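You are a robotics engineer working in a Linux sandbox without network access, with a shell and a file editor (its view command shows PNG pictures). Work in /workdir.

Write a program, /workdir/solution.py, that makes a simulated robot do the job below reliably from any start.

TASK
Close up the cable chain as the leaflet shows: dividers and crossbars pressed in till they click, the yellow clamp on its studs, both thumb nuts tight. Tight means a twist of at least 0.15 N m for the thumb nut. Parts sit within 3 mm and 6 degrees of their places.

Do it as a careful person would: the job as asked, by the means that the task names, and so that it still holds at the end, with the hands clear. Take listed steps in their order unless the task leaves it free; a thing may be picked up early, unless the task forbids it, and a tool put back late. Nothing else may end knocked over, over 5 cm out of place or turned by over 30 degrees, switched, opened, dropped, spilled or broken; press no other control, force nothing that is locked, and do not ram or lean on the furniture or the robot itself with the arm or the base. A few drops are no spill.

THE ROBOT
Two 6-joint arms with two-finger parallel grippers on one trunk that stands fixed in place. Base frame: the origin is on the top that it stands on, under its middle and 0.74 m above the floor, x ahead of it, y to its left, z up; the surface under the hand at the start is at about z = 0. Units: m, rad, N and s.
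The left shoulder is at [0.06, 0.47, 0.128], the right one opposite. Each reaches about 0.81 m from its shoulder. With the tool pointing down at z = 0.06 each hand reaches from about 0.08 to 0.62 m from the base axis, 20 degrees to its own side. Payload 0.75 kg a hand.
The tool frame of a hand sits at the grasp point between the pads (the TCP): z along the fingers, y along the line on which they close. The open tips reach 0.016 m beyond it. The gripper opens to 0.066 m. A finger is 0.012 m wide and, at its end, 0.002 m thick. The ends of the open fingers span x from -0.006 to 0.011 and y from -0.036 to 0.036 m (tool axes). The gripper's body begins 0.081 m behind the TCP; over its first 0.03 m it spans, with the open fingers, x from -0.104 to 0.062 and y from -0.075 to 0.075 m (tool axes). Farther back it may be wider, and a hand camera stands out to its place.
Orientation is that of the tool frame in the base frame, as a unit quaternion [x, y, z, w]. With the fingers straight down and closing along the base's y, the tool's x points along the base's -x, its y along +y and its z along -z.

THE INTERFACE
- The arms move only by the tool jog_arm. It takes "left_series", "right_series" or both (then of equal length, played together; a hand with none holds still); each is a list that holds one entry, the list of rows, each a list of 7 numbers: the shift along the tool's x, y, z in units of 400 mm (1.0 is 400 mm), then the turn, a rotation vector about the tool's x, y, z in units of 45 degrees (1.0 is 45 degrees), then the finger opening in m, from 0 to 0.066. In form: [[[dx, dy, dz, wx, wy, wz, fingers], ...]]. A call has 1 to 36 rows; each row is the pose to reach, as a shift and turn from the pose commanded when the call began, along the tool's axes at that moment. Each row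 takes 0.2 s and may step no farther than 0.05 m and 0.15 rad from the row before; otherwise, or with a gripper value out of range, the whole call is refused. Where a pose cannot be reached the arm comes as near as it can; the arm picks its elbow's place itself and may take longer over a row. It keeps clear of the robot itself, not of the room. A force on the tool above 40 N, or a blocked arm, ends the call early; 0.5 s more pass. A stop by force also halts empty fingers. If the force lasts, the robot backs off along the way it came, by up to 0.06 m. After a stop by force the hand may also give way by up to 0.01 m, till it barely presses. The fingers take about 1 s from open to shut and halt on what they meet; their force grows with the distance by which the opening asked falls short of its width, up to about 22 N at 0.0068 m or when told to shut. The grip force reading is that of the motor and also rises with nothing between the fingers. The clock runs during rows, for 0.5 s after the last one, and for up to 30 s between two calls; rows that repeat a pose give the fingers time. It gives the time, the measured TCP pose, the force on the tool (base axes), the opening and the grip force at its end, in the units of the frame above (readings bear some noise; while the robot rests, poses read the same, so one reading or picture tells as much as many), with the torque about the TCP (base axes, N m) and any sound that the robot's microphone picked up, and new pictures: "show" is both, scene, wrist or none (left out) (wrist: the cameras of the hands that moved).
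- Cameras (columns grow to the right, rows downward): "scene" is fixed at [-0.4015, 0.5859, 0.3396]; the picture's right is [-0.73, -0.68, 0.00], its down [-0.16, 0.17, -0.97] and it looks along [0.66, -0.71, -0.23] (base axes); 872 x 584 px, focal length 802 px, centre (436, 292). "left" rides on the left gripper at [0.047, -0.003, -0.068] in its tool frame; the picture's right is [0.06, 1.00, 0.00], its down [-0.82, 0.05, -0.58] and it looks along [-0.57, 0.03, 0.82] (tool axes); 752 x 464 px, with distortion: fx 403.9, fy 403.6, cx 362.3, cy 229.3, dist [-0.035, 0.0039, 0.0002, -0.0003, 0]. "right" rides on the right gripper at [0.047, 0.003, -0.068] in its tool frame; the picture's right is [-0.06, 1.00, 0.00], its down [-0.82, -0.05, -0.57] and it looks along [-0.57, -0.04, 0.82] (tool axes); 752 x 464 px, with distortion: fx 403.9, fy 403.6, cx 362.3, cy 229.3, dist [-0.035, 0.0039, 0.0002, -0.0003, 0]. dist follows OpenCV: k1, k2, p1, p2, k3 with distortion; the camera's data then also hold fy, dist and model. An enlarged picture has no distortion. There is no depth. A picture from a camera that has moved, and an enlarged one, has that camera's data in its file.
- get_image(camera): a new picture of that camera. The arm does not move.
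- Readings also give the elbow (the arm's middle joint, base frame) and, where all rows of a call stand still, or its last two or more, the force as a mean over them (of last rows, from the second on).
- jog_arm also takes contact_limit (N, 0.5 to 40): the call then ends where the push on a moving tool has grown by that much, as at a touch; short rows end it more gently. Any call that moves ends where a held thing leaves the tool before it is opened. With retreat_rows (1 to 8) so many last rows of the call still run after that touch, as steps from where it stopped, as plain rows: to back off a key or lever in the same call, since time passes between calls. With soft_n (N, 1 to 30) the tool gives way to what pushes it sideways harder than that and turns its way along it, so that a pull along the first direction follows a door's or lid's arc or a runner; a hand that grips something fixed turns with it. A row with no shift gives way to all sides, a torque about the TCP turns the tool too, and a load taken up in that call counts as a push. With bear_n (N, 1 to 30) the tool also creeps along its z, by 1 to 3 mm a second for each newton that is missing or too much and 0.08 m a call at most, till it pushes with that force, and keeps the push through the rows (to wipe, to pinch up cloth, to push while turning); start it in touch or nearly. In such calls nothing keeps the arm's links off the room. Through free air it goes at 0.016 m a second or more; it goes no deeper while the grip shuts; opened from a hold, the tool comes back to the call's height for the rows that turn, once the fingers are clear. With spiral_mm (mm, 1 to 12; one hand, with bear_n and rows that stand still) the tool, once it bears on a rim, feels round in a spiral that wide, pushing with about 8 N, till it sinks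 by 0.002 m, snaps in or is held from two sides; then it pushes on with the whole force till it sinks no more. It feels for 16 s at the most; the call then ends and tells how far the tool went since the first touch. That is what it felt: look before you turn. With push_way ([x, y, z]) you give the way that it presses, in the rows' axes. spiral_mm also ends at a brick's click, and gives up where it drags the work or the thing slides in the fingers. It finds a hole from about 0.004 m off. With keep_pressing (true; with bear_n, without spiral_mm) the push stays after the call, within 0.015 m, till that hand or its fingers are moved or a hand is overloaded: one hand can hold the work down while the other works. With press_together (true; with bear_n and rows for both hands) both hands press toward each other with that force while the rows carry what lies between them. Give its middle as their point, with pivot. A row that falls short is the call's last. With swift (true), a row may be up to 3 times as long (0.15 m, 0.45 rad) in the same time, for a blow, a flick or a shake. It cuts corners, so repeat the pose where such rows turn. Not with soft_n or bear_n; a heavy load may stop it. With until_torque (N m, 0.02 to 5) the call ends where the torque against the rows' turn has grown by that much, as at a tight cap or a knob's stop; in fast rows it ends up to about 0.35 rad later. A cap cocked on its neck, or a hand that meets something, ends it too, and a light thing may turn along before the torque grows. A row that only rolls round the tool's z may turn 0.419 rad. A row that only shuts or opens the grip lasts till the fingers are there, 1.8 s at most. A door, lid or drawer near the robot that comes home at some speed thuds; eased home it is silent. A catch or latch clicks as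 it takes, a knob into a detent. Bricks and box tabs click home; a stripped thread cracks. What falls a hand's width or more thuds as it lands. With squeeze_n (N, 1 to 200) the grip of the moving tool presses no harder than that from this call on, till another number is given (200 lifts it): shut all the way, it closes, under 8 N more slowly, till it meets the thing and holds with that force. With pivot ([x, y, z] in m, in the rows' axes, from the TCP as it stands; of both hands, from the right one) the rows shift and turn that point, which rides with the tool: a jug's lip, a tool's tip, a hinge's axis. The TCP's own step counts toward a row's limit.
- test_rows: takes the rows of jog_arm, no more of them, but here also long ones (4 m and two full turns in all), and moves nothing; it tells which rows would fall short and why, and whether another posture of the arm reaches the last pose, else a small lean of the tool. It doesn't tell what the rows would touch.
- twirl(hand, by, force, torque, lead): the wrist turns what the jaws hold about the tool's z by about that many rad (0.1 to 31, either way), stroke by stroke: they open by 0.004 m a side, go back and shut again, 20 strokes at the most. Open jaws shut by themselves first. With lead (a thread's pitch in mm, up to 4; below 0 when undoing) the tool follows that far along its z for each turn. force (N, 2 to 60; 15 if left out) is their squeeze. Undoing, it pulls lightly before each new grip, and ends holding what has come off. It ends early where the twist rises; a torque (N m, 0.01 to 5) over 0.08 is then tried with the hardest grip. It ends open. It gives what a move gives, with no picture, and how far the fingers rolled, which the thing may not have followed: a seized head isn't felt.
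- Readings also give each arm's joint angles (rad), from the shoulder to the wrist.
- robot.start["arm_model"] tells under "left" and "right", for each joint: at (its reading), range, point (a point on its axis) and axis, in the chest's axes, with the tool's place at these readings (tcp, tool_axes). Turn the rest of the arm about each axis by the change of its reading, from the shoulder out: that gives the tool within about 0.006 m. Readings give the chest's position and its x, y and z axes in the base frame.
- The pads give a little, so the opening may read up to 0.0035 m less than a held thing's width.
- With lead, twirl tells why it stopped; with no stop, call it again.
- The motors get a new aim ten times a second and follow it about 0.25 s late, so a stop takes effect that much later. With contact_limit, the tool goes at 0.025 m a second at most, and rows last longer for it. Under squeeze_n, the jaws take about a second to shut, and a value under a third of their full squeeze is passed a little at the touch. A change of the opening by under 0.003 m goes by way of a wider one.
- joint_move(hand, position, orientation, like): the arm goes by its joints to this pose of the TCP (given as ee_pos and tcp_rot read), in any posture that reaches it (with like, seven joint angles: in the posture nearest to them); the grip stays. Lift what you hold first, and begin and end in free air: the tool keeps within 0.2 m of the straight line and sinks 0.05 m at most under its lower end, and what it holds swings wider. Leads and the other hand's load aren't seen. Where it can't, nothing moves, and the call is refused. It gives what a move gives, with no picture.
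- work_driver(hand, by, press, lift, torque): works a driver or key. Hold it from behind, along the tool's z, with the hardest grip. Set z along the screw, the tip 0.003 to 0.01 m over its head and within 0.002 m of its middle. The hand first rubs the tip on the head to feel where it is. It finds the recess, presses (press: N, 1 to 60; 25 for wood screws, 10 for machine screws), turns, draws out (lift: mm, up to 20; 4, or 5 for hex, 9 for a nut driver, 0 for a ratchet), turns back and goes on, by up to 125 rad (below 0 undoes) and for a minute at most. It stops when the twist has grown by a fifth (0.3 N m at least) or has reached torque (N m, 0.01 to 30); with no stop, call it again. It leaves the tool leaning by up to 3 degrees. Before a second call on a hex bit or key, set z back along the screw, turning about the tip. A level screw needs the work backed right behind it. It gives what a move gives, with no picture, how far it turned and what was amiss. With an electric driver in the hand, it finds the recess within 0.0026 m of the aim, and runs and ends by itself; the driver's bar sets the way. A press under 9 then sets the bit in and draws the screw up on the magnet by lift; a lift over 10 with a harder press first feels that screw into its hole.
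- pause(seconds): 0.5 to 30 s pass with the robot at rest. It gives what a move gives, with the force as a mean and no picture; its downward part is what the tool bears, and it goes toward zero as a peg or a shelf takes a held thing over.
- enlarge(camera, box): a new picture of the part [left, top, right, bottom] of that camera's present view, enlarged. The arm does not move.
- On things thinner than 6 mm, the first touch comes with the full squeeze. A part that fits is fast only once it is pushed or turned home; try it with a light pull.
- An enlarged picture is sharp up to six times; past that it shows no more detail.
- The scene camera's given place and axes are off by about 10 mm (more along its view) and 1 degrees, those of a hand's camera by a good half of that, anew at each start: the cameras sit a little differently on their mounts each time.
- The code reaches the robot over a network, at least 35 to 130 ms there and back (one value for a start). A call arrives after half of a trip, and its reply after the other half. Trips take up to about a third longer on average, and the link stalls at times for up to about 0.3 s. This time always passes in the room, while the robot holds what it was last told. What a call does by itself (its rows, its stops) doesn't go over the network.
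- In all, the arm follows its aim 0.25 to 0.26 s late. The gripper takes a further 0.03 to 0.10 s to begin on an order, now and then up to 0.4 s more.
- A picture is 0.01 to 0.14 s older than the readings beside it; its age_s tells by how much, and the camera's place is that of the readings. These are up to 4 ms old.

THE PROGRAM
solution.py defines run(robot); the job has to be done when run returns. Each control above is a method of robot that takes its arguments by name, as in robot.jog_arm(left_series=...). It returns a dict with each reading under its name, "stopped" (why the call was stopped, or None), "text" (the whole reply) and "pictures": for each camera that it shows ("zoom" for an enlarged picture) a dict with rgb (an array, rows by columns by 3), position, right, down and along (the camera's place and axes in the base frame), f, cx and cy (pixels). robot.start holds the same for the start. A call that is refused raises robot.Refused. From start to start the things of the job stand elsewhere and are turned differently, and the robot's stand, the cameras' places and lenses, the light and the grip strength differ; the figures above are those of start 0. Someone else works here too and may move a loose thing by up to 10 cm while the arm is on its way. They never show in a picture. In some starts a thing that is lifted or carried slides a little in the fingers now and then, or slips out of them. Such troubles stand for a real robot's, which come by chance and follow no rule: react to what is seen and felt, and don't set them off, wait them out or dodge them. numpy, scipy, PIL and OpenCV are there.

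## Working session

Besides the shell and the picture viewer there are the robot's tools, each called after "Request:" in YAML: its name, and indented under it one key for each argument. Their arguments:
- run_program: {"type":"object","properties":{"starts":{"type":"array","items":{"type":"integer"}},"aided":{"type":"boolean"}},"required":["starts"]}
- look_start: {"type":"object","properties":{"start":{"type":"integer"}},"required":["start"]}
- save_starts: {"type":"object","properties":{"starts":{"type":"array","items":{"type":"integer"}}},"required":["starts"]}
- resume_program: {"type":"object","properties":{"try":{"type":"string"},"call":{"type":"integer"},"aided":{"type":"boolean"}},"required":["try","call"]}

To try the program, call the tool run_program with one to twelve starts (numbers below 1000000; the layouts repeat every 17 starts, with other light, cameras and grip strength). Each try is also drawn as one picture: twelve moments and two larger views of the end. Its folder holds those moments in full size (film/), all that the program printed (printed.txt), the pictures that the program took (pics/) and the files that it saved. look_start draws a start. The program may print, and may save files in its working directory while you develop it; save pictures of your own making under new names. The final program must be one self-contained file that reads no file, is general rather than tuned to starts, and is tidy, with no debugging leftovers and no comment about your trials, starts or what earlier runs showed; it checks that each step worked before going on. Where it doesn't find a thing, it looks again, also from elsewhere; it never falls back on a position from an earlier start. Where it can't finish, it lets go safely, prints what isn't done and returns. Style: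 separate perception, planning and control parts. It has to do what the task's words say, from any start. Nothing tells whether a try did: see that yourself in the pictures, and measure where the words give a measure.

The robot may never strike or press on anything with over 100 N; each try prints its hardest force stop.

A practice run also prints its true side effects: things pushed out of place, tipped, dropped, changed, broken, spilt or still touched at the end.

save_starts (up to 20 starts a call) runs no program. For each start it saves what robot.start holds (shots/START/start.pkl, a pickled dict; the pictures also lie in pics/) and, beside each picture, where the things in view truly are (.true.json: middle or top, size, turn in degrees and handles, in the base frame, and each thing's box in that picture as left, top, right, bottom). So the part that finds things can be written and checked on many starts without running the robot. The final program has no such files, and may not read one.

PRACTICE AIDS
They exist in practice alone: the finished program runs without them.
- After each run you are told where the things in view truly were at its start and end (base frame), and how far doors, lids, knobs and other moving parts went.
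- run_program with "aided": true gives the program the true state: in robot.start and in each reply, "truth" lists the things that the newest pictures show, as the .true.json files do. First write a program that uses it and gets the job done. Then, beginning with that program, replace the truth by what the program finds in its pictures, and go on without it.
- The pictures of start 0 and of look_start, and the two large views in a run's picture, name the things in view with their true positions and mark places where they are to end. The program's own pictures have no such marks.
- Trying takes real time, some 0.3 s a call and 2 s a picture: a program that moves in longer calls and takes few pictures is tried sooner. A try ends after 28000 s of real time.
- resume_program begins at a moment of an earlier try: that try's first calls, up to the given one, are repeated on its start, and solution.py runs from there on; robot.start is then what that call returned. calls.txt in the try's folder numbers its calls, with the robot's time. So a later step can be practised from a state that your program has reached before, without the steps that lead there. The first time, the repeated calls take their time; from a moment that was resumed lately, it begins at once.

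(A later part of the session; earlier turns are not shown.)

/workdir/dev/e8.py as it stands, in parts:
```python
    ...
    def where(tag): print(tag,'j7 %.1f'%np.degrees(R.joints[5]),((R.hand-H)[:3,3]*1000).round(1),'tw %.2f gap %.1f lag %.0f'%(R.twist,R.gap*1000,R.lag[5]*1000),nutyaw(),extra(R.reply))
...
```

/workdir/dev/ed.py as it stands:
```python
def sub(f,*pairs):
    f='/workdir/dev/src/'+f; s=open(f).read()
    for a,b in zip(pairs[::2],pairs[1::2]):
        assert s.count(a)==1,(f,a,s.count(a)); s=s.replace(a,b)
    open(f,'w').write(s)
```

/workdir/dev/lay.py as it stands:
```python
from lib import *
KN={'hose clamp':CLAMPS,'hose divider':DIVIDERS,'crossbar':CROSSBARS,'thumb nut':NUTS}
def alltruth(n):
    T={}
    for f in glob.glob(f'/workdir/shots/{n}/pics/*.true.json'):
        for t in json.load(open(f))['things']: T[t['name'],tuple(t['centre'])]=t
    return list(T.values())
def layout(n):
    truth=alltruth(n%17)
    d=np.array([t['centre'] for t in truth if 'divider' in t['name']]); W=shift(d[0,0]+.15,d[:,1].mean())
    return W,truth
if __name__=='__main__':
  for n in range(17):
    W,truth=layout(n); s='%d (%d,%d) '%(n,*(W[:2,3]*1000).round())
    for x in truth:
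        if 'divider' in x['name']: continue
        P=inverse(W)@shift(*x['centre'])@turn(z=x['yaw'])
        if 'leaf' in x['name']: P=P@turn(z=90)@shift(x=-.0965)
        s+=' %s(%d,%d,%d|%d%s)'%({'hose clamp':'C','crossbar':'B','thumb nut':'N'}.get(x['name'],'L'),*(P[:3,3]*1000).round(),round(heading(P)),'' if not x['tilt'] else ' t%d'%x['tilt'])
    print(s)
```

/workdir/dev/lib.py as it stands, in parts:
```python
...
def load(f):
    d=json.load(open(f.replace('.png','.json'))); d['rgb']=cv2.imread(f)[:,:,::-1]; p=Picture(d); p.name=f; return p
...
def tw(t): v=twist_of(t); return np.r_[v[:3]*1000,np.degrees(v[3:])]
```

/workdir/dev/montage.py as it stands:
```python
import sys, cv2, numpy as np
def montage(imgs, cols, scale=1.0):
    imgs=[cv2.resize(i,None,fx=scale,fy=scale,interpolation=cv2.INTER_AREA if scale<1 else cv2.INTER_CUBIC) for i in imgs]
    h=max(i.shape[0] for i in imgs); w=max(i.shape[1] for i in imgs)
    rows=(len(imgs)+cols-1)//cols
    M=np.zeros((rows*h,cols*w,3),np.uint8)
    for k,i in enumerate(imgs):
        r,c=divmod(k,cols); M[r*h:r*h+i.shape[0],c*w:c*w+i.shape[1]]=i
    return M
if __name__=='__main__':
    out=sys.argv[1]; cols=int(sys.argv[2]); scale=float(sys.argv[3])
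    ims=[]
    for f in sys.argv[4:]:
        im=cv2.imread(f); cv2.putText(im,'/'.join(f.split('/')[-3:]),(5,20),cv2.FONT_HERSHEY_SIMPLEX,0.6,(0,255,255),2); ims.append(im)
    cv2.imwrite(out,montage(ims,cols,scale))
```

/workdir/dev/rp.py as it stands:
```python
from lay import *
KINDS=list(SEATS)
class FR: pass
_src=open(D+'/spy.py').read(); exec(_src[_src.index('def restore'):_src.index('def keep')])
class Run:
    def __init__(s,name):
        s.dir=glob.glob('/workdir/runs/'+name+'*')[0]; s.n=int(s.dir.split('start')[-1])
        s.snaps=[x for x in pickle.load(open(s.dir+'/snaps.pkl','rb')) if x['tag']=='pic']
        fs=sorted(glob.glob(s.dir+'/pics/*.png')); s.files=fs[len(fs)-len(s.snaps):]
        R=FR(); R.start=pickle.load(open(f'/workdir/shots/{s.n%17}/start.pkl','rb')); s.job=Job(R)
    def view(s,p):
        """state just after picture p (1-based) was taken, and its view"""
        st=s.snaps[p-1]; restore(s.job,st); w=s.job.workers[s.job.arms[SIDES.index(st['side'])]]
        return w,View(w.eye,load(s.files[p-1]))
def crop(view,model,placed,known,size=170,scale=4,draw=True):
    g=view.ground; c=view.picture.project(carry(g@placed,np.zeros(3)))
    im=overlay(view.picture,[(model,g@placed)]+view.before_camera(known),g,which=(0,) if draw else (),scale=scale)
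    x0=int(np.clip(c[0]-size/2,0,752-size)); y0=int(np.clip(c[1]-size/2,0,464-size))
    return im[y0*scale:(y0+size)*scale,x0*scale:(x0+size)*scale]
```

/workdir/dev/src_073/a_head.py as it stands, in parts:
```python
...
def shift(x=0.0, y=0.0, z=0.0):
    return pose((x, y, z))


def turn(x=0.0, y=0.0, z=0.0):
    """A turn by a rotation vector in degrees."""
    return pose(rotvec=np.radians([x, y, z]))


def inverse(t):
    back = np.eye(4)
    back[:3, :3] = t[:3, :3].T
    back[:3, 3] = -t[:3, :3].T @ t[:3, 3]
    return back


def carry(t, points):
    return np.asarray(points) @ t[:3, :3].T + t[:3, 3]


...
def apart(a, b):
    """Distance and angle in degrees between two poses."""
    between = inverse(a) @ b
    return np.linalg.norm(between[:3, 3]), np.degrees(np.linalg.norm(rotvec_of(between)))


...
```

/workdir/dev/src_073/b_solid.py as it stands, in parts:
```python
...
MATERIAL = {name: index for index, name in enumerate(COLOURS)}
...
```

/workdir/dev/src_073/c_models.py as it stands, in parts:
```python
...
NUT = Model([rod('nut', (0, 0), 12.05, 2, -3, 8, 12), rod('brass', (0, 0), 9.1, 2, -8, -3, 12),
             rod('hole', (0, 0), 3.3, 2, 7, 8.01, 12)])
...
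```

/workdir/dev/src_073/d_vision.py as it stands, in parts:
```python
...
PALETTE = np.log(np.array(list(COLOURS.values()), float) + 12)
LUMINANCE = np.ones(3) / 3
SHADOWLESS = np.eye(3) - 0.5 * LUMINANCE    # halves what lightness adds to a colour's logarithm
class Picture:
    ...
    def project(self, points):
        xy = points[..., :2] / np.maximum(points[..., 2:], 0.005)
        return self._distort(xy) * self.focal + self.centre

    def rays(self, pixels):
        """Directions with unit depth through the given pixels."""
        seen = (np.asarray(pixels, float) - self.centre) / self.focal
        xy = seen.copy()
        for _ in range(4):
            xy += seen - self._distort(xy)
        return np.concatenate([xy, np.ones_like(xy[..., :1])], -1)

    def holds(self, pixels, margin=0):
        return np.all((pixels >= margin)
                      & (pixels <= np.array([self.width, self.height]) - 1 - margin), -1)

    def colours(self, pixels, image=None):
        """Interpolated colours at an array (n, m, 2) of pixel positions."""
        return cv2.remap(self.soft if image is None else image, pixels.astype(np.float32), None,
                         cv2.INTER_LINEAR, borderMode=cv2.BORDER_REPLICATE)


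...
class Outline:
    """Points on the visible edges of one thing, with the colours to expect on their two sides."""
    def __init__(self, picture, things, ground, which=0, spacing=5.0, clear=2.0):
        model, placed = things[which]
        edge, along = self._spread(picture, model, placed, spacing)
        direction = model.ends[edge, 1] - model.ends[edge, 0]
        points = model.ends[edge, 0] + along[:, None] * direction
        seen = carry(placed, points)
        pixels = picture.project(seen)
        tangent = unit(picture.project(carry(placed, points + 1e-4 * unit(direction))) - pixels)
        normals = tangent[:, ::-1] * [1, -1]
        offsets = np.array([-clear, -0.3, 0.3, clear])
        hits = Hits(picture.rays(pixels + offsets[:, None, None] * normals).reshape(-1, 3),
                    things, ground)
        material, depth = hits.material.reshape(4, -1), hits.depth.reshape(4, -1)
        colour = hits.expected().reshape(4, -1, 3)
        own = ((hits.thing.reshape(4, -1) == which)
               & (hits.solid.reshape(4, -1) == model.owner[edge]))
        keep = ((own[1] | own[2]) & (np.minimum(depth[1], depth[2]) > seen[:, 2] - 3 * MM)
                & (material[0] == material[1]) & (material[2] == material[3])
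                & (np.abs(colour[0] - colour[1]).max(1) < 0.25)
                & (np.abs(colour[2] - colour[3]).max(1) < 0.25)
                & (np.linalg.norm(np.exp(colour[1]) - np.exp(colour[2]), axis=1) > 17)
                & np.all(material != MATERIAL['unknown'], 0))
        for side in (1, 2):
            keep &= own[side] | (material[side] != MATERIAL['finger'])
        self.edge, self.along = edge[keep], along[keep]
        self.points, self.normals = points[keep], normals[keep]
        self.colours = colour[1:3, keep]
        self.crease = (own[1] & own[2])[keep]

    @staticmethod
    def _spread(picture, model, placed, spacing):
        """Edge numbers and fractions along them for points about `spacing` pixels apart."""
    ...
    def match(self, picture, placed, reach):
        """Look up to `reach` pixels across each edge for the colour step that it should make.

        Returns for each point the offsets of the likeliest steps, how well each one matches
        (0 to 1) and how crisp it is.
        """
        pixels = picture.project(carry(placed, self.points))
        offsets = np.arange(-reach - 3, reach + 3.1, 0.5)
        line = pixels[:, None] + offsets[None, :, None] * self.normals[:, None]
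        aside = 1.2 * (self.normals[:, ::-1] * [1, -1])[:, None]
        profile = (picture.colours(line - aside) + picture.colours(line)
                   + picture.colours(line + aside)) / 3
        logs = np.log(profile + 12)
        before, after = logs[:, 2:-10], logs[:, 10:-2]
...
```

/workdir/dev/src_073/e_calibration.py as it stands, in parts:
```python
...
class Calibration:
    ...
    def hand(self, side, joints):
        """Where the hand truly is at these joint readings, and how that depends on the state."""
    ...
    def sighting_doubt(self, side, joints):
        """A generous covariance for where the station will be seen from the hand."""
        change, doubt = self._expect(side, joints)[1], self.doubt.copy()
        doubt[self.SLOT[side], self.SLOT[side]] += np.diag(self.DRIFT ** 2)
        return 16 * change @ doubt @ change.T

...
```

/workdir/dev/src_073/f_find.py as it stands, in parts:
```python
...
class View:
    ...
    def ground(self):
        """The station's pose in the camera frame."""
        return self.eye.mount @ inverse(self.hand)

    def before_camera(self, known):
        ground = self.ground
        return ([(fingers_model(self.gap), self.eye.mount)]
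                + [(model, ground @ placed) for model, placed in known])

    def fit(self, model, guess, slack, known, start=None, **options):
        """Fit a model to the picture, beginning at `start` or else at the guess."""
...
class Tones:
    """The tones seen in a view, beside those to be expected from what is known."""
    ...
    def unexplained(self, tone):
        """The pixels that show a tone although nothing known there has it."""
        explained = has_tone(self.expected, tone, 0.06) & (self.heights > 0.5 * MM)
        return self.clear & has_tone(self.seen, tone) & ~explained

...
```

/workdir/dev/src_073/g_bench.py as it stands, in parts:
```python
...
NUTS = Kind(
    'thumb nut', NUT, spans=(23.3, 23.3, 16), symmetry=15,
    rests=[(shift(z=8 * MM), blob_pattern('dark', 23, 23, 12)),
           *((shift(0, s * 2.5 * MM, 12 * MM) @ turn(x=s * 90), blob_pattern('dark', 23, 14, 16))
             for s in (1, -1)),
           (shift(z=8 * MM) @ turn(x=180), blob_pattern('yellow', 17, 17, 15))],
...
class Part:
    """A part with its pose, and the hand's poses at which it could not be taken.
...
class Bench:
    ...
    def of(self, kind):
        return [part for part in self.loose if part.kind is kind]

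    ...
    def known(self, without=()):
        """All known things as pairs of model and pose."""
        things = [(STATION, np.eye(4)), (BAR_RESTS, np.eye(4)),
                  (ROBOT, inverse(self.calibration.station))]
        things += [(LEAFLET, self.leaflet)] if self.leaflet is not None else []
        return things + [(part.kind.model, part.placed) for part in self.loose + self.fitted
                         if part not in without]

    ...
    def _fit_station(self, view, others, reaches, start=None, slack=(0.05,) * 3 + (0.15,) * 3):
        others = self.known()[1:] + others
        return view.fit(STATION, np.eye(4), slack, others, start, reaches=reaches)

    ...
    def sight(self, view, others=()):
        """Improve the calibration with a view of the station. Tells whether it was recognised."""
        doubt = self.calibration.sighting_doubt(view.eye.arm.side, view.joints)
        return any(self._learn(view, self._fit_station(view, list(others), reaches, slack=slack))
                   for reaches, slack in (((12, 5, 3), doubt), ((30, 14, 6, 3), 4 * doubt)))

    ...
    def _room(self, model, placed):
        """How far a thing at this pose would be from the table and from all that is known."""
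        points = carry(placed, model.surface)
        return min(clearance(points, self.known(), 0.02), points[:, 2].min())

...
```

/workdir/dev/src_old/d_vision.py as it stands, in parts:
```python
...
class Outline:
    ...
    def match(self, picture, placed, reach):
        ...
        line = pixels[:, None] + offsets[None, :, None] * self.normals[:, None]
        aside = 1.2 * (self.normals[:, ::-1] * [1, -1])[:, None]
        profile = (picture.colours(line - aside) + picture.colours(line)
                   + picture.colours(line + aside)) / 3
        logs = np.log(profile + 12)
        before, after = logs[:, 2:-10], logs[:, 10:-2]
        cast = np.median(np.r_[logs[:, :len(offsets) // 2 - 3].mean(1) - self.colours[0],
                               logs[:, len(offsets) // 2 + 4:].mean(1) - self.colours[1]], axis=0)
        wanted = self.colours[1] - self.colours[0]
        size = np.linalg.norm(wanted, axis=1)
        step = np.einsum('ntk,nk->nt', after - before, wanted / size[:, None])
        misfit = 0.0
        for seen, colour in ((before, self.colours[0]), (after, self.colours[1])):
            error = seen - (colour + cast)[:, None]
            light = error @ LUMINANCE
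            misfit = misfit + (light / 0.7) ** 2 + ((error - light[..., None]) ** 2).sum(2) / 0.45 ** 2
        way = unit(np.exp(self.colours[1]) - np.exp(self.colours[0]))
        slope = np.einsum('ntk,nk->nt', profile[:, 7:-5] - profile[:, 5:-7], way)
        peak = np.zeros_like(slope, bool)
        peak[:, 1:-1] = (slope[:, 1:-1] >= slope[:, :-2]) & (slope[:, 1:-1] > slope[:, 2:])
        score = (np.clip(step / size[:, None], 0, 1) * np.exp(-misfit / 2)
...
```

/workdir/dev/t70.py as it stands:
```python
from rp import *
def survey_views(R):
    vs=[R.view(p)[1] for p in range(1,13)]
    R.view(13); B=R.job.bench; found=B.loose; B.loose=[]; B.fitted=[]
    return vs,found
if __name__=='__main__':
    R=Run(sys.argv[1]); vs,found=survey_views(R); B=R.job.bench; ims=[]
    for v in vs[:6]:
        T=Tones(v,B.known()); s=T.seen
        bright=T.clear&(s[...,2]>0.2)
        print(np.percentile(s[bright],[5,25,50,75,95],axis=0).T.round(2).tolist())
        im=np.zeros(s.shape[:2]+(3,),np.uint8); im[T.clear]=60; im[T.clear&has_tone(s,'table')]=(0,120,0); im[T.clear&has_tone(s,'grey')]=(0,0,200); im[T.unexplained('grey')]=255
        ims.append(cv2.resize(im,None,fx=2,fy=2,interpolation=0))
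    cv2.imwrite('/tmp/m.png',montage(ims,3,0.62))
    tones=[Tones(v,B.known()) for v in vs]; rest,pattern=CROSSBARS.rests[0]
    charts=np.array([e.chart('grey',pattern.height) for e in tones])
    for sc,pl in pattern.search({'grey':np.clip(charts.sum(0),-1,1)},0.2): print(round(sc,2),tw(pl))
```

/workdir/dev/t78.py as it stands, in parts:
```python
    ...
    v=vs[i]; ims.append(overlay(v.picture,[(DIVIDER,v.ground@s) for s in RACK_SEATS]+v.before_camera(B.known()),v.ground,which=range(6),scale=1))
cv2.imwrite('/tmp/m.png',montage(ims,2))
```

```bash
cd /workdir/dev; cat > t80.py <<'E'
from rp import *
from montage import montage
R=Run('074_start305'); ims=[]
P=shift(.0888,-.102,.008)@turn(z=-5)
for p in (76,77,78,79,80,82):
    w,v=R.view(p); B=R.job.bench; B.sight(v); B.loose=[]
    part=Part(NUTS,P); known=B.known()
    for reaches in ((24,12,5,3),(10,5,3),(3,)):
        f=v.fit(NUT,P,part.slack,known,reaches=reaches,spacing=2.5)
        print(p,reaches,'%.2f %d'%(f.support,f.count),tw(f.placed))
    g=v.ground; things=[(NUT,g@f.placed)]+v.before_camera(known)
    o=Outline(v.picture,things,g,spacing=2.5); places,score,cr=o.match(v.picture,g@f.placed,3)
    ok=np.any((score>0)&(np.abs(places)<1),1); px=v.picture.project(carry(g@f.placed,o.points)); c=px.mean(0); S=7; n=36
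    x0,y0=(c-n).astype(int); im=cv2.resize(v.picture.rgb[y0:y0+2*n,x0:x0+2*n,::-1].astype(np.uint8),None,fx=S,fy=S,interpolation=cv2.INTER_CUBIC).copy()
    im=np.clip(im*1.6,0,255).astype(np.uint8)
    for q,k,cre in zip(px,ok,o.crease): cv2.circle(im,tuple(((q-(x0,y0)+.5)*S).astype(int).tolist()),2,(0,255,0) if k else ((255,255,0) if cre else (0,0,255)),-1)
    cv2.putText(im,'p%d'%p,(5,20),cv2.FONT_HERSHEY_SIMPLEX,0.6,(0,255,255),2); ims.append(im)
    t=Tones(v,known); cx,cy=(c/2).astype(int)
    print('   rgb nut',v.picture.soft[int(c[1])-2,int(c[0])-14].round(),'table',v.picture.soft[int(c[1]),int(c[0])-36].round(),v.picture.soft[int(c[1]),int(c[0])+36].round(),'unexpl dark',t.unexplained('dark')[cy-15:cy+15,cx-15:cx+15].sum(), 'grey',t.unexplained('grey')[cy-15:cy+15,cx-15:cx+15].sum(),'tone',t.seen[cy,cx-7].round(2).tolist())
cv2.imwrite('/tmp/m.png',montage(ims,3,0.9))
E
python3 t80.py; cat lib.py | head -50
```

```text
76 (24, 12, 5, 3) 0.28 22 [  88.51 -100.29    7.16    0.01    0.16   -9.37]
76 (10, 5, 3) 0.27 21 [  88.52 -100.33    7.29   -0.07    0.13  -13.37]
76 (3,) 0.15 12 [  88.79 -102.09    8.87    0.01   -0.07    7.45]
   rgb nut [87. 84. 78.] table [104. 116.  99.] [48. 53. 45.] unexpl dark 405 grey 0 tone [0.04, -0.11, -0.22]
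77 (24, 12, 5, 3) 0.86 75 [  88.64 -101.96    8.19   -0.59    0.46   -5.44]
77 (10, 5, 3) 0.85 75 [  88.68 -101.96    8.16   -0.53    0.23   -5.27]
77 (3,) 0.83 76 [  88.72 -101.96    8.09   -0.39   -0.     -5.33]
   rgb nut [64. 61. 58.] table [71. 79. 66.] [83. 91. 78.] unexpl dark 469 grey 0 tone [0.03, -0.13, -0.59]
78 (24, 12, 5, 3) 0.47 62 [  88.67 -101.95    7.91   -0.14   -0.08   -5.35]
78 (10, 5, 3) 0.47 62 [  88.68 -101.95    7.91   -0.13   -0.08   -5.34]
78 (3,) 0.46 61 [  88.65 -101.95    7.82   -0.11   -0.12   -5.11]
   rgb nut [81. 77. 70.] table [86. 93. 77.] [79. 84. 71.] unexpl dark 615 grey 0 tone [0.04, -0.11, -0.35]
79 (24, 12, 5, 3) 0.44 35 [  88.77 -101.98    8.02    0.23   -0.02   -5.37]
79 (10, 5, 3) 0.44 35 [  88.77 -101.98    8.03    0.22   -0.04   -5.45]
79 (3,) 0.44 35 [  88.78 -101.98    7.95    0.22   -0.03   -5.46]
   rgb nut [71. 67. 61.] table [92. 99. 82.] [80. 87. 72.] unexpl dark 414 grey 0 tone [0.05, -0.12, -0.52]
80 (24, 12, 5, 3) 0.28 22 [  88.61 -101.93    7.44   -0.01    0.1    -7.67]
80 (10, 5, 3) 0.28 22 [  88.6  -101.93    7.43   -0.01    0.12   -5.57]
80 (3,) 0.29 23 [  88.63 -101.91    7.51    0.05    0.04   -3.9 ]
   rgb nut [91. 88. 82.] table [110. 120. 103.] [51. 55. 48.] unexpl dark 403 grey 0 tone [0.06, -0.11, -0.23]
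82 (24, 12, 5, 3) 0.44 60 [  88.71 -101.99    7.96   -0.04   -0.09   -5.14]
82 (10, 5, 3) 0.46 61 [  88.75 -101.98    8.05   -0.08   -0.09   -5.17]
82 (3,) 0.45 60 [  88.74 -101.99    8.03   -0.04   -0.07   -4.93]
   rgb nut [80. 74. 68.] table [85. 93. 77.] [74. 79. 66.] unexpl dark 601 grey 0 tone [0.04, -0.13, -0.34]
import glob, json, pickle, os, sys, time
D=os.path.dirname(os.path.abspath(__file__))
for f in sorted(glob.glob(D+'/src/*.py')):
    exec(compile(open(f).read(),f,'exec'))
exec(open(D+'/geo.py').read())
from montage import montage
np.set_printoptions(precision=2,suppress=True,linewidth=220)
def load(f):
    d=json.load(open(f.replace('.png','.json'))); d['rgb']=cv2.imread(f)[:,:,::-1]; p=Picture(d); p.name=f; return p
def overlay(pic,things,ground,which=(0,),scale=2,reach=3):
    im=cv2.resize(np.clip(pic.rgb[:,:,::-1],0,255).astype(np.uint8),None,fx=scale,fy=scale,interpolation=cv2.INTER_CUBIC)
    for w in which:
        o=Outline(pic,things,ground,w,spacing=4)
        if not len(o.points): continue
        px=pic.project(carry(things[w][1],o.points)); fo,we,_=o.match(pic,things[w][1],reach); fo=np.where(we>0,np.abs(fo),9).min(1); we=we.max(1)
        for p,e,wt in zip(px,fo,we):
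            pass; c=(0,0,255) if wt==0 else (0,255,0) if e<1 else (0,255,255)
            cv2.circle(im,tuple(int(round(x*16)) for x in (p+0.5)*scale-0.5),int(16*max(1,scale*0.6)),c,-1,cv2.LINE_AA,4)
    return im
def render(pic,things,ground,step=2):
    u,v=np.meshgrid(np.arange(0,pic.width,step),np.arange(0,pic.height,step))
    h=Hits(pic.rays(np.stack([u,v],-1).reshape(-1,2)),things,ground)
    return (np.exp(h.expected())-12).reshape(u.shape+(3,))[:,:,::-1].clip(0,255).astype(np.uint8)
def tw(t): v=twist_of(t); return np.r_[v[:3]*1000,np.degrees(v[3:])]
```

View /tmp/m.png

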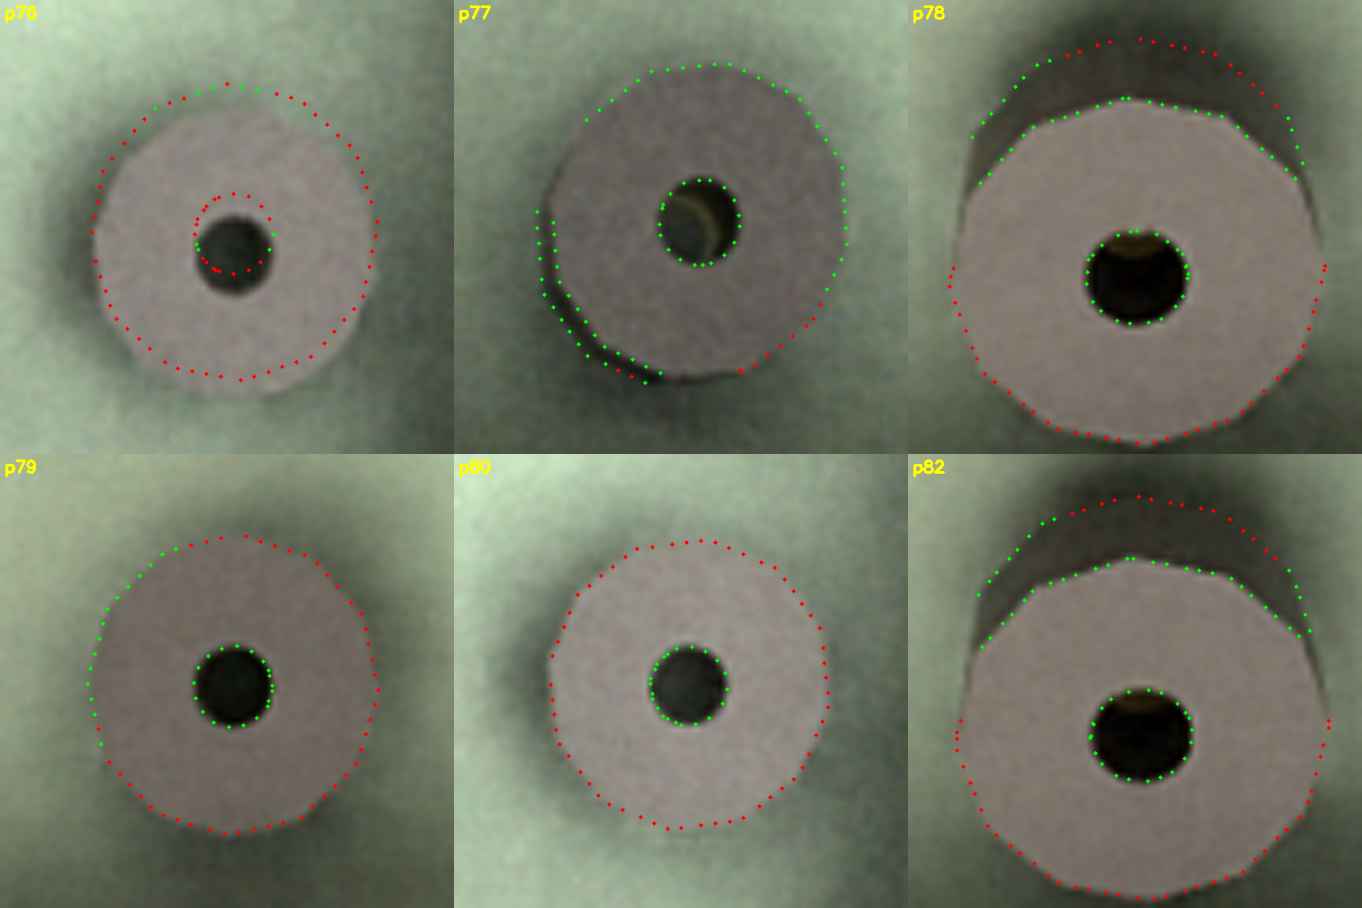

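```bash
cd /workdir/dev; grep -h "fit thumb nut" ../runs/0{65,69,70,71,72}*/trace.txt | awk '{print $7}' | sort | uniq -c | awk '{printf "%s:%s ",$2,$1}'; echo; for k in crossbar clamp divider; do grep -h "fit $k" ../runs/0{69,70,71,72}*/trace.txt | awk '{print substr($6,1,3)}' | sort | uniq -c | awk '{printf "%s:%s ",$2,$1}'; echo; done; grep -n "SHADOWLESS" src/*.py; cat ed.py; cat t74.py
```

```text
0.54:2 0.56:3 0.57:2 0.61:1 0.63:1 0.66:1 0.67:1 0.68:2 0.70:2 0.75:2 0.76:3 0.77:1 0.78:4 0.79:2 0.80:11 0.81:6 0.82:13 0.83:20 0.84:16 0.85:15 0.86:30 0.87:32 0.88:29 0.89:32 0.90:50 0.91:29 0.92:37 0.93:68 0.94:27 0.95:22 0.96:20 0.97:24 0.98:31 0.99:69 1.00:121 NONE:4 
0.5:11 0.6:135 0.7:355 0.8:408 0.9:614 1.0:46 NON:7 
0.6:2 0.7:1 0.8:61 0.9:90 1.0:97 NON:2 
0.6:4 0.7:58 0.8:229 0.9:846 1.0:34 
src/d_vision.py:7:SHADOWLESS = np.eye(3) - 0.5 * LUMINANCE    # halves what lightness adds to a colour's logarithm
src/d_vision.py:173:        wanted = (self.colours[1] - self.colours[0]) @ SHADOWLESS
src/d_vision.py:174:        step = np.einsum('ntk,nk->nt', (after - before) @ SHADOWLESS,
def sub(f,*pairs):
    f='/workdir/dev/src/'+f; s=open(f).read()
    for a,b in zip(pairs[::2],pairs[1::2]):
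        assert s.count(a)==1,(f,a,s.count(a)); s=s.replace(a,b)
    open(f,'w').write(s)
from t70 import *
R=Run(sys.argv[1]); vs,found=survey_views(R); B=R.job.bench; kind=KINDS[int(sys.argv[2])]
tones=[Tones(v,B.known()) for v in vs]; ims=[]
for rest,pattern in kind.rests[:1]:
    charts=np.array([e.chart(kind.tone,pattern.height) for e in tones])
    for sc,pl in pattern.search({kind.tone:np.clip(charts.sum(0),-1,1)},0.2): print(round(sc,2),tw(pl))
    for f,v in B._sightings(vs,tones,kind,rest,pattern,0):
        print('sighting',vs.index(v)+1,tw(f.placed),f.support,f.count,f.pinned)
        ims.append(overlay(v.picture,[(kind.model,v.ground@f.placed)]+v.before_camera(B.known()),v.ground,which=(0,),scale=1))
cv2.imwrite('/tmp/m.png',montage(ims,2))
```

```bash
cd /workdir/dev; cat > _e.py <<'E'
from ed import sub
sub('d_vision.py',
"""SHADOWLESS = np.eye(3) - 0.5 * LUMINANCE    # halves what lightness adds to a colour's logarithm
""",
"""

def share_of_step(seen, wanted, lightness, least=0.0):
    \"\"\"How much of a wanted step in a colour's logarithm each of the steps seen makes up.

    `lightness` is the weight of that against hue. Wanted steps under `least` count for little.
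    \"\"\"
    weights = np.eye(3) - (1 - lightness) * LUMINANCE
    wanted = wanted @ weights
    return np.einsum('ntk,nk->nt', seen @ weights,
                     wanted / (np.square(wanted).sum(1, keepdims=True) + least ** 2))
""",
"""        wanted = (self.colours[1] - self.colours[0]) @ SHADOWLESS
        step = np.einsum('ntk,nk->nt', (after - before) @ SHADOWLESS,
                         wanted / np.square(wanted).sum(1, keepdims=True))
""",
"""        wanted = self.colours[1] - self.colours[0]
        step = share_of_step(after - before, wanted, 0.5)
        hue = share_of_step(after - before, wanted, 0.0, least=0.06)
        step = np.where((hue > 0.4) & (hue < 1.5), np.maximum(step, HUE_GAIN * hue), step)
""",
"""        Returns for each point the offsets of the likeliest steps, how well each one matches
        (0 to 1) and how crisp it is.
""",
"""        A shadow can undo the step in lightness; then that in hue will do. Returns for each point
        the offsets of the likeliest steps, how well each one matches (0 to 1) and how crisp it is.
""")
E
python3 _e.py; sed -n 1,25p src/d_vision.py; sed -i 's/^LUMINANCE = np.ones(3) \/ 3$/LUMINANCE = np.ones(3) \/ 3\nHUE_GAIN = 0.5/' src/d_vision.py; python3 t80.py | grep -v rgb
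```

```text
# ======================================================================================
# Perception: cameras, ray casting and fitting models to pictures
# ======================================================================================

PALETTE = np.log(np.array(list(COLOURS.values()), float) + 12)
LUMINANCE = np.ones(3) / 3


def share_of_step(seen, wanted, lightness, least=0.0):
    """How much of a wanted step in a colour's logarithm each of the steps seen makes up.

    `lightness` is the weight of that against hue. Wanted steps under `least` count for little.
    """
    weights = np.eye(3) - (1 - lightness) * LUMINANCE
    wanted = wanted @ weights
    return np.einsum('ntk,nk->nt', seen @ weights,
                     wanted / (np.square(wanted).sum(1, keepdims=True) + least ** 2))


class Picture:
    """One picture with its lens and the pose that its camera is said to have."""

    def __init__(self, data):
        self.rgb = np.asarray(data['rgb']).astype(np.float32)
        self.height, self.width = self.rgb.shape[:2]
76 (24, 12, 5, 3) 0.76 60 [  88.6  -101.93    7.48   -0.01    0.26   -5.28]
76 (10, 5, 3) 0.76 60 [  88.59 -101.94    7.43   -0.09    0.32   -5.3 ]
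76 (3,) 0.74 59 [  88.59 -101.94    7.46   -0.03    0.3    -5.56]
77 (24, 12, 5, 3) 0.90 78 [  88.66 -101.97    8.19   -0.59    0.43   -5.48]
77 (10, 5, 3) 0.89 78 [  88.7  -101.97    8.12   -0.51    0.22   -5.31]
77 (3,) 0.87 79 [  88.76 -101.97    8.05   -0.38   -0.06   -5.31]
78 (24, 12, 5, 3) 0.75 91 [  88.7  -101.96    8.02   -0.07    0.03   -5.71]
78 (10, 5, 3) 0.75 90 [  88.7  -101.96    8.03   -0.09    0.03   -5.66]
78 (3,) 0.77 91 [  88.71 -101.96    8.06   -0.03    0.03   -5.38]
79 (24, 12, 5, 3) 0.83 64 [  88.69 -101.95    7.96    0.21    0.08   -5.63]
79 (10, 5, 3) 0.83 64 [  88.69 -101.95    7.97    0.2     0.07   -5.47]
79 (3,) 0.85 66 [  88.7  -101.95    7.96    0.24    0.05   -5.35]
80 (24, 12, 5, 3) 0.78 62 [  88.61 -101.96    7.84   -0.01    0.22   -6.02]
80 (10, 5, 3) 0.78 62 [  88.61 -101.97    7.82   -0.06    0.22   -6.08]
80 (3,) 0.79 63 [  88.61 -101.97    7.87   -0.09    0.16   -5.63]
82 (24, 12, 5, 3) 0.73 88 [  88.75 -101.96    8.13    0.06    0.03   -5.01]
82 (10, 5, 3) 0.73 88 [  88.75 -101.96    8.12    0.04    0.03   -5.03]
82 (3,) 0.75 90 [  88.76 -101.97    8.13    0.03    0.03   -5.06]
```

View /tmp/m.png

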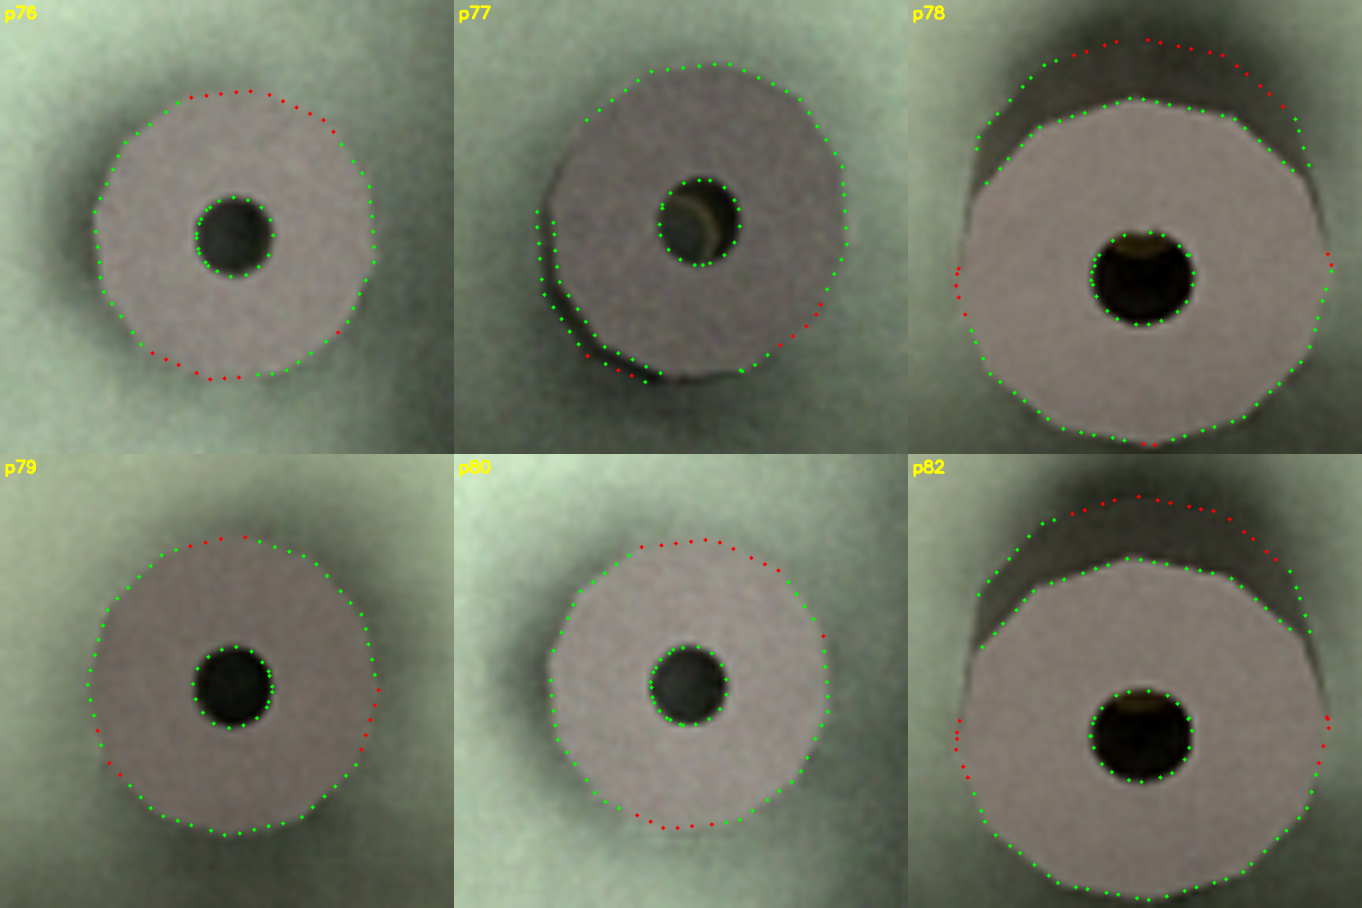

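```bash
cd /workdir/dev; cat > _e.py <<'E'
from ed import sub
sub('d_vision.py',
"""        hue = share_of_step(after - before, wanted, 0.0, least=0.06)
        step = np.where((hue > 0.4) & (hue < 1.5), np.maximum(step, HUE_GAIN * hue), step)
""",
"""        hue = share_of_step(after - before, wanted, 0.0, least=0.06) * self.dark_on_table[:, None]
        step = np.where(hue > 0.4, np.maximum(step, HUE_GAIN * np.minimum(hue, 1)), step)
""",
"""        self.crease = (own[1] & own[2])[keep]
""",
"""        self.crease = (own[1] & own[2])[keep]
        lighter = np.argmax(self.colours @ LUMINANCE, 0)
        self.dark_on_table = np.choose(lighter, material[1:3, keep]) == MATERIAL['table']
""",
"""        A shadow can undo the step in lightness; then that in hue will do. Returns for each point
        the offsets of the likeliest steps, how well each one matches (0 to 1) and how crisp it is.
""",
"""        Beside a dark thing the table may lie in shadow, so there the step in hue alone will do.
        Returns for each point the offsets of the likeliest steps, how well each one matches
        (0 to 1) and how crisp it is.
""")
E
python3 _e.py; python3 t80.py | grep "24, 12"
cat > t81.py <<'E'
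from rp import *
import lib,os
def both(f):
    out=[]
    for g in (0.0,0.5): lib.HUE_GAIN=g; out.append(f())
    return out
names=[os.path.basename(d) for d in sorted(glob.glob('/workdir/runs/0*')) if sys.argv[1]<=os.path.basename(d)<=sys.argv[2] and os.path.exists(d+'/snaps.pkl')]
rng=np.random.default_rng(0); rows=[]
for name in names[int(sys.argv[3])::2]:
    R=Run(name); N=len(R.snaps)
    for p in list(range(13,N-14,7))+list(range(N-14,N+1)):
        w,v=R.view(p); B=R.job.bench; others=[(w.load.kind.model,v.hand@w.grip)] if w.load else []
        doubt=R.job.calibration.sighting_doubt(w.arm.side,v.joints)
        a,b=both(lambda: B._fit_station(v,others,(12,5,3),slack=doubt))
        d=((inverse(a.placed)@v.hand-inverse(b.placed)@v.hand)[:3,3])*1000
        rows.append(('station',name,p,a.support,b.support,a.count,b.count,np.linalg.norm(d),np.linalg.norm((inverse(a.placed)@v.hand-v.hand)[:3,3])*1000,np.linalg.norm((inverse(b.placed)@v.hand-v.hand)[:3,3])*1000))
        B.sight(v,others)
        for part in B.of(NUTS):
            c=v.picture.project(carry(v.ground@part.placed,np.zeros(3)))
            if not v.picture.holds(c,30) or (v.ground@part.placed)[2,3]>0.3: continue
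            a,b=both(lambda: v.fit(NUT,part.placed,part.slack,B.known([part]),reaches=(24,12,5,3),spacing=2.5))
            if max(a.count,b.count)>15: rows.append(('nut',name,p,a.support,b.support,a.count,b.count,apart(a.placed,b.placed)[0]*1000,apart(a.placed,part.placed)[0]*1000,apart(b.placed,part.placed)[0]*1000))
        ray=v.picture.rays(rng.uniform((100,30),(650,300))); cam=inverse(v.ground); dirn=cam[:3,:3]@ray; q=cam[:3,3]+dirn*(0.008-cam[2,3])/dirn[2]
        if dirn[2]<-0.3 and B._room(NUT,shift(*q)@shift(z=0.001))>-0.001 and all(np.linalg.norm(x.placed[:3,3]-q)>0.04 for x in B.of(NUTS)):
            a,b=both(lambda: v.fit(NUT,shift(*q),NUTS.slack,B.known(),reaches=(24,12,5,3),spacing=2.5))
            rows.append(('phantom',name,p,a.support,b.support,a.count,b.count,0,0,0))
pickle.dump(rows,open('/tmp/r%s.pkl'%sys.argv[3],'wb'))
E
time (OMP_NUM_THREADS=1 python3 t81.py 071 0749 0 & OMP_NUM_THREADS=1 python3 t81.py 071 0749 1; wait)
cat > t82.py <<'E'
import pickle,numpy as np
rows=pickle.load(open('/tmp/r0.pkl','rb'))+pickle.load(open('/tmp/r1.pkl','rb'))
np.set_printoptions(precision=2,suppress=True,linewidth=200)
for k in ('station','nut','phantom'):
    R=[r for r in rows if r[0]==k]; A=np.array([r[3:] for r in R]); print(k,len(R))
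    if k=='station': A=A[(A[:,1]>0.55)&(A[:,3]>120)]
    for i,n in enumerate(('sup old','sup new','n old','n new','diff','off old','off new')): print('  ',n,np.percentile(A[:,i],(0,2,10,50,90,98,100)))
    if k!='phantom':
        for r in sorted([r for r in R if r[4]>0.5 and r[6]>(120 if k=='station' else 15)],key=lambda r:-r[7])[:6]: print('     ',r[1:3],np.array(r[3:]))
    else:
        for r in sorted(R,key=lambda r:-r[4])[:6]: print('     ',r[1:3],np.array(r[3:]))
E
python3 t82.py
```

```text
76 (24, 12, 5, 3) 0.75 60 [  88.45 -100.33    6.61   -0.06    0.17   -5.16]
77 (24, 12, 5, 3) 0.89 78 [  88.68 -101.97    8.16   -0.53    0.27   -5.3 ]
78 (24, 12, 5, 3) 0.76 91 [  88.71 -101.96    8.03   -0.08    0.03   -5.67]
79 (24, 12, 5, 3) 0.84 65 [  88.69 -101.96    7.99    0.21    0.08   -5.53]
80 (24, 12, 5, 3) 0.78 62 [  88.6  -102.      7.8    -0.08    0.2    -6.01]
82 (24, 12, 5, 3) 0.74 89 [  88.76 -101.96    8.14    0.01    0.02   -5.03]
station 586
   sup old [0.53 0.58 0.62 0.74 0.83 0.88 1.  ]
   sup new [0.56 0.59 0.63 0.75 0.86 0.91 1.  ]
   n old [  98.    147.24  210.    406.    664.8   791.88 1059.  ]
   n new [ 126.    159.96  226.8   431.    665.    807.2  1057.  ]
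   diff [0.   0.   0.   0.02 0.24 0.66 3.16]
   off old [0.01 0.14 0.22 0.52 1.16 2.   5.03]
   off new [0.01 0.14 0.23 0.53 1.19 2.15 5.04]
      ('072_start293', 81) [  0.66   0.75  98.   137.     3.16   0.29   2.88]
      ('071_start276', 85) [  0.62   0.79 114.   150.     2.26   1.01   1.76]
      ('072_start296', 48) [  0.6    0.68 140.   213.     1.77   0.58   1.69]
      ('071_start292', 79) [  0.72   0.97 102.   139.     1.7    1.56   2.35]
      ('071_start292', 48) [  0.62   0.77 143.   284.     1.63   1.     1.33]
      ('071_start276', 84) [  0.72   0.86 166.   183.     1.19   1.36   1.99]
nut 238
   sup old [0.55 0.68 0.89 0.97 1.   1.   1.  ]
   sup new [0.77 0.82 0.9  0.97 1.   1.   1.  ]
   n old [ 18.    37.74  90.5  142.5  181.   196.78 220.  ]
   n new [ 18.    37.74 102.   143.   181.   196.78 220.  ]
   diff [0.   0.   0.   0.   0.03 0.15 0.7 ]
   off old [0.06 0.09 0.16 0.69 2.55 3.32 4.16]
   off new [0.06 0.09 0.16 0.69 2.55 3.32 4.16]
      ('071_start288', 79) [  0.57   0.92  77.   112.     0.7    0.36   0.73]
      ('072_start302', 84) [  0.94   0.95 106.   103.     0.31   1.99   1.8 ]
      ('071_start282', 84) [  0.67   0.89  95.   116.     0.24   0.89   0.69]
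      ('072_start297', 74) [  0.55   0.98  78.   126.     0.24   0.55   0.68]
      ('072_start299', 96) [  0.64   0.82  92.   111.     0.17   0.76   0.9 ]
      ('072_start297', 75) [  0.57   0.83 108.   145.     0.15   0.52   0.66]
phantom 199
   sup old [0.   0.   0.   0.   0.05 0.11 0.33]
   sup new [0.   0.   0.   0.   0.06 0.11 0.33]
   n old [ 0.  0.  0.  0.  4. 12. 21.]
   n new [ 0.  0.  0.  0.  4. 12. 21.]
   diff [0. 0. 0. 0. 0. 0. 0.]
   off old [0. 0. 0. 0. 0. 0. 0.]
   off new [0. 0. 0. 0. 0. 0. 0.]
      ('071_start285', 86) [0.33 0.33 3.   3.   0.   0.   0.  ]
      ('071_start286', 85) [0.23 0.23 7.   7.   0.   0.   0.  ]
      ('072_start299', 55) [ 0.12  0.12 21.   21.    0.    0.    0.  ]
      ('071_start282', 55) [ 0.11  0.11 18.   18.    0.    0.    0.  ]
      ('071_start285', 88) [ 0.11  0.11 13.   13.    0.    0.    0.  ]
      ('072_start303', 75) [ 0.11  0.11 11.   11.    0.    0.    0.  ]
real	2m23.179s
user	4m32.028s
sys	0m2.369s
```

```bash
cd /workdir/dev; cat > _e.py <<'E'
from ed import sub
sub('d_vision.py',
"""least=0.06) * self.dark_on_table[:, None]
""",
"""least=0.06) * self.faint[:, None]
""",
"""        lighter = np.argmax(self.colours @ LUMINANCE, 0)
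        self.dark_on_table = np.choose(lighter, material[1:3, keep]) == MATERIAL['table']
""",
"""        self.faint = np.isin(material[1:3, keep], (MATERIAL['nut'], MATERIAL['table'])).all(0)
""",
"""        Beside a dark thing the table may lie in shadow, so there the step in hue alone will do.
""",
"""        In shadow the table may be darker than a nut, so there the step in hue alone will do.
""")
E
python3 _e.py; python3 t80.py | grep "24, 12"; (OMP_NUM_THREADS=1 python3 t81.py 069 0709 0 & OMP_NUM_THREADS=1 python3 t81.py 069 0709 1; wait); python3 t82.py
```

```text
76 (24, 12, 5, 3) 0.75 60 [  88.45 -100.33    6.61   -0.06    0.17   -5.16]
77 (24, 12, 5, 3) 0.89 78 [  88.69 -101.96    8.1    -0.52    0.2    -5.43]
78 (24, 12, 5, 3) 0.76 91 [  88.71 -101.95    8.04   -0.09    0.02   -5.64]
79 (24, 12, 5, 3) 0.83 64 [  88.7  -101.95    8.01    0.2     0.08   -5.58]
80 (24, 12, 5, 3) 0.78 62 [  88.6  -101.95    7.82   -0.02    0.24   -5.98]
82 (24, 12, 5, 3) 0.73 88 [  88.75 -101.98    8.12    0.05    0.06   -4.99]
station 289
   sup old [0.55 0.57 0.63 0.74 0.83 0.87 0.91]
   sup new [0.55 0.57 0.63 0.74 0.83 0.87 0.91]
   n old [ 122.    137.28  238.    417.    697.    880.96 1157.  ]
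   n new [ 122.    137.28  238.    417.    697.    880.96 1157.  ]
   diff [0. 0. 0. 0. 0. 0. 0.]
   off old [0.12 0.14 0.23 0.52 1.09 1.64 5.97]
   off new [0.12 0.14 0.23 0.52 1.09 1.64 5.97]
      ('069_start256', 13) [  0.78   0.78 403.   403.     0.     0.52   0.52]
      ('069_start256', 20) [  0.65   0.65 232.   232.     0.     0.51   0.51]
      ('069_start256', 27) [  0.8   0.8 490.  490.    0.    1.6   1.6]
      ('069_start256', 34) [  0.78   0.78 670.   670.     0.     0.64   0.64]
      ('069_start256', 41) [  0.52   0.52 194.   194.     0.     0.87   0.87]
      ('069_start256', 48) [  0.72   0.72 337.   337.     0.     0.49   0.49]
nut 122
   sup old [0.55 0.7  0.86 0.96 1.   1.   1.  ]
   sup new [0.68 0.8  0.89 0.96 1.   1.   1.  ]
   n old [ 19.    41.4   86.3  140.   174.8  187.58 201.  ]
   n new [ 19.    43.5   93.   140.   175.9  187.58 201.  ]
   diff [0.   0.   0.   0.   0.04 0.16 0.52]
   off old [0.05 0.06 0.17 0.77 2.46 3.31 4.37]
   off new [0.05 0.06 0.17 0.77 2.45 3.31 4.37]
      ('069_start266', 84) [ 1.    1.   89.   93.    0.52  0.56  0.68]
      ('069_start267', 81) [ 0.76  0.89 82.   92.    0.19  1.32  1.36]
      ('069_start261', 82) [  0.89   0.96 117.   125.     0.16   1.2    1.35]
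      ('069_start265', 82) [  0.69   0.84  86.   100.     0.16   0.49   0.44]
      ('069_start261', 20) [ 0.77  0.8  94.   97.    0.12  0.91  0.93]
      ('069_start261', 13) [ 0.89  0.89 77.   77.    0.11  1.27  1.29]
phantom 117
   sup old [0.   0.   0.   0.   0.01 0.09 0.1 ]
   sup new [0.   0.   0.   0.   0.01 0.09 0.1 ]
   n old [ 0.  0.  0.  0.  1.  9. 13.]
   n new [ 0.  0.  0.  0.  1.  9. 13.]
   diff [0. 0. 0. 0. 0. 0. 0.]
   off old [0. 0. 0. 0. 0. 0. 0.]
   off new [0. 0. 0. 0. 0. 0. 0.]
      ('069_start260', 83) [0.1 0.1 6.  6.  0.  0.  0. ]
      ('069_start264', 41) [ 0.1  0.1 13.  13.   0.   0.   0. ]
      ('069_start264', 81) [0.09 0.09 8.   8.   0.   0.   0.  ]
      ('069_start256', 86) [0.08 0.08 7.   7.   0.   0.   0.  ]
      ('069_start256', 41) [0.08 0.08 6.   6.   0.   0.   0.  ]
      ('069_start266', 95) [0.07 0.07 8.   8.   0.   0.   0.  ]
```

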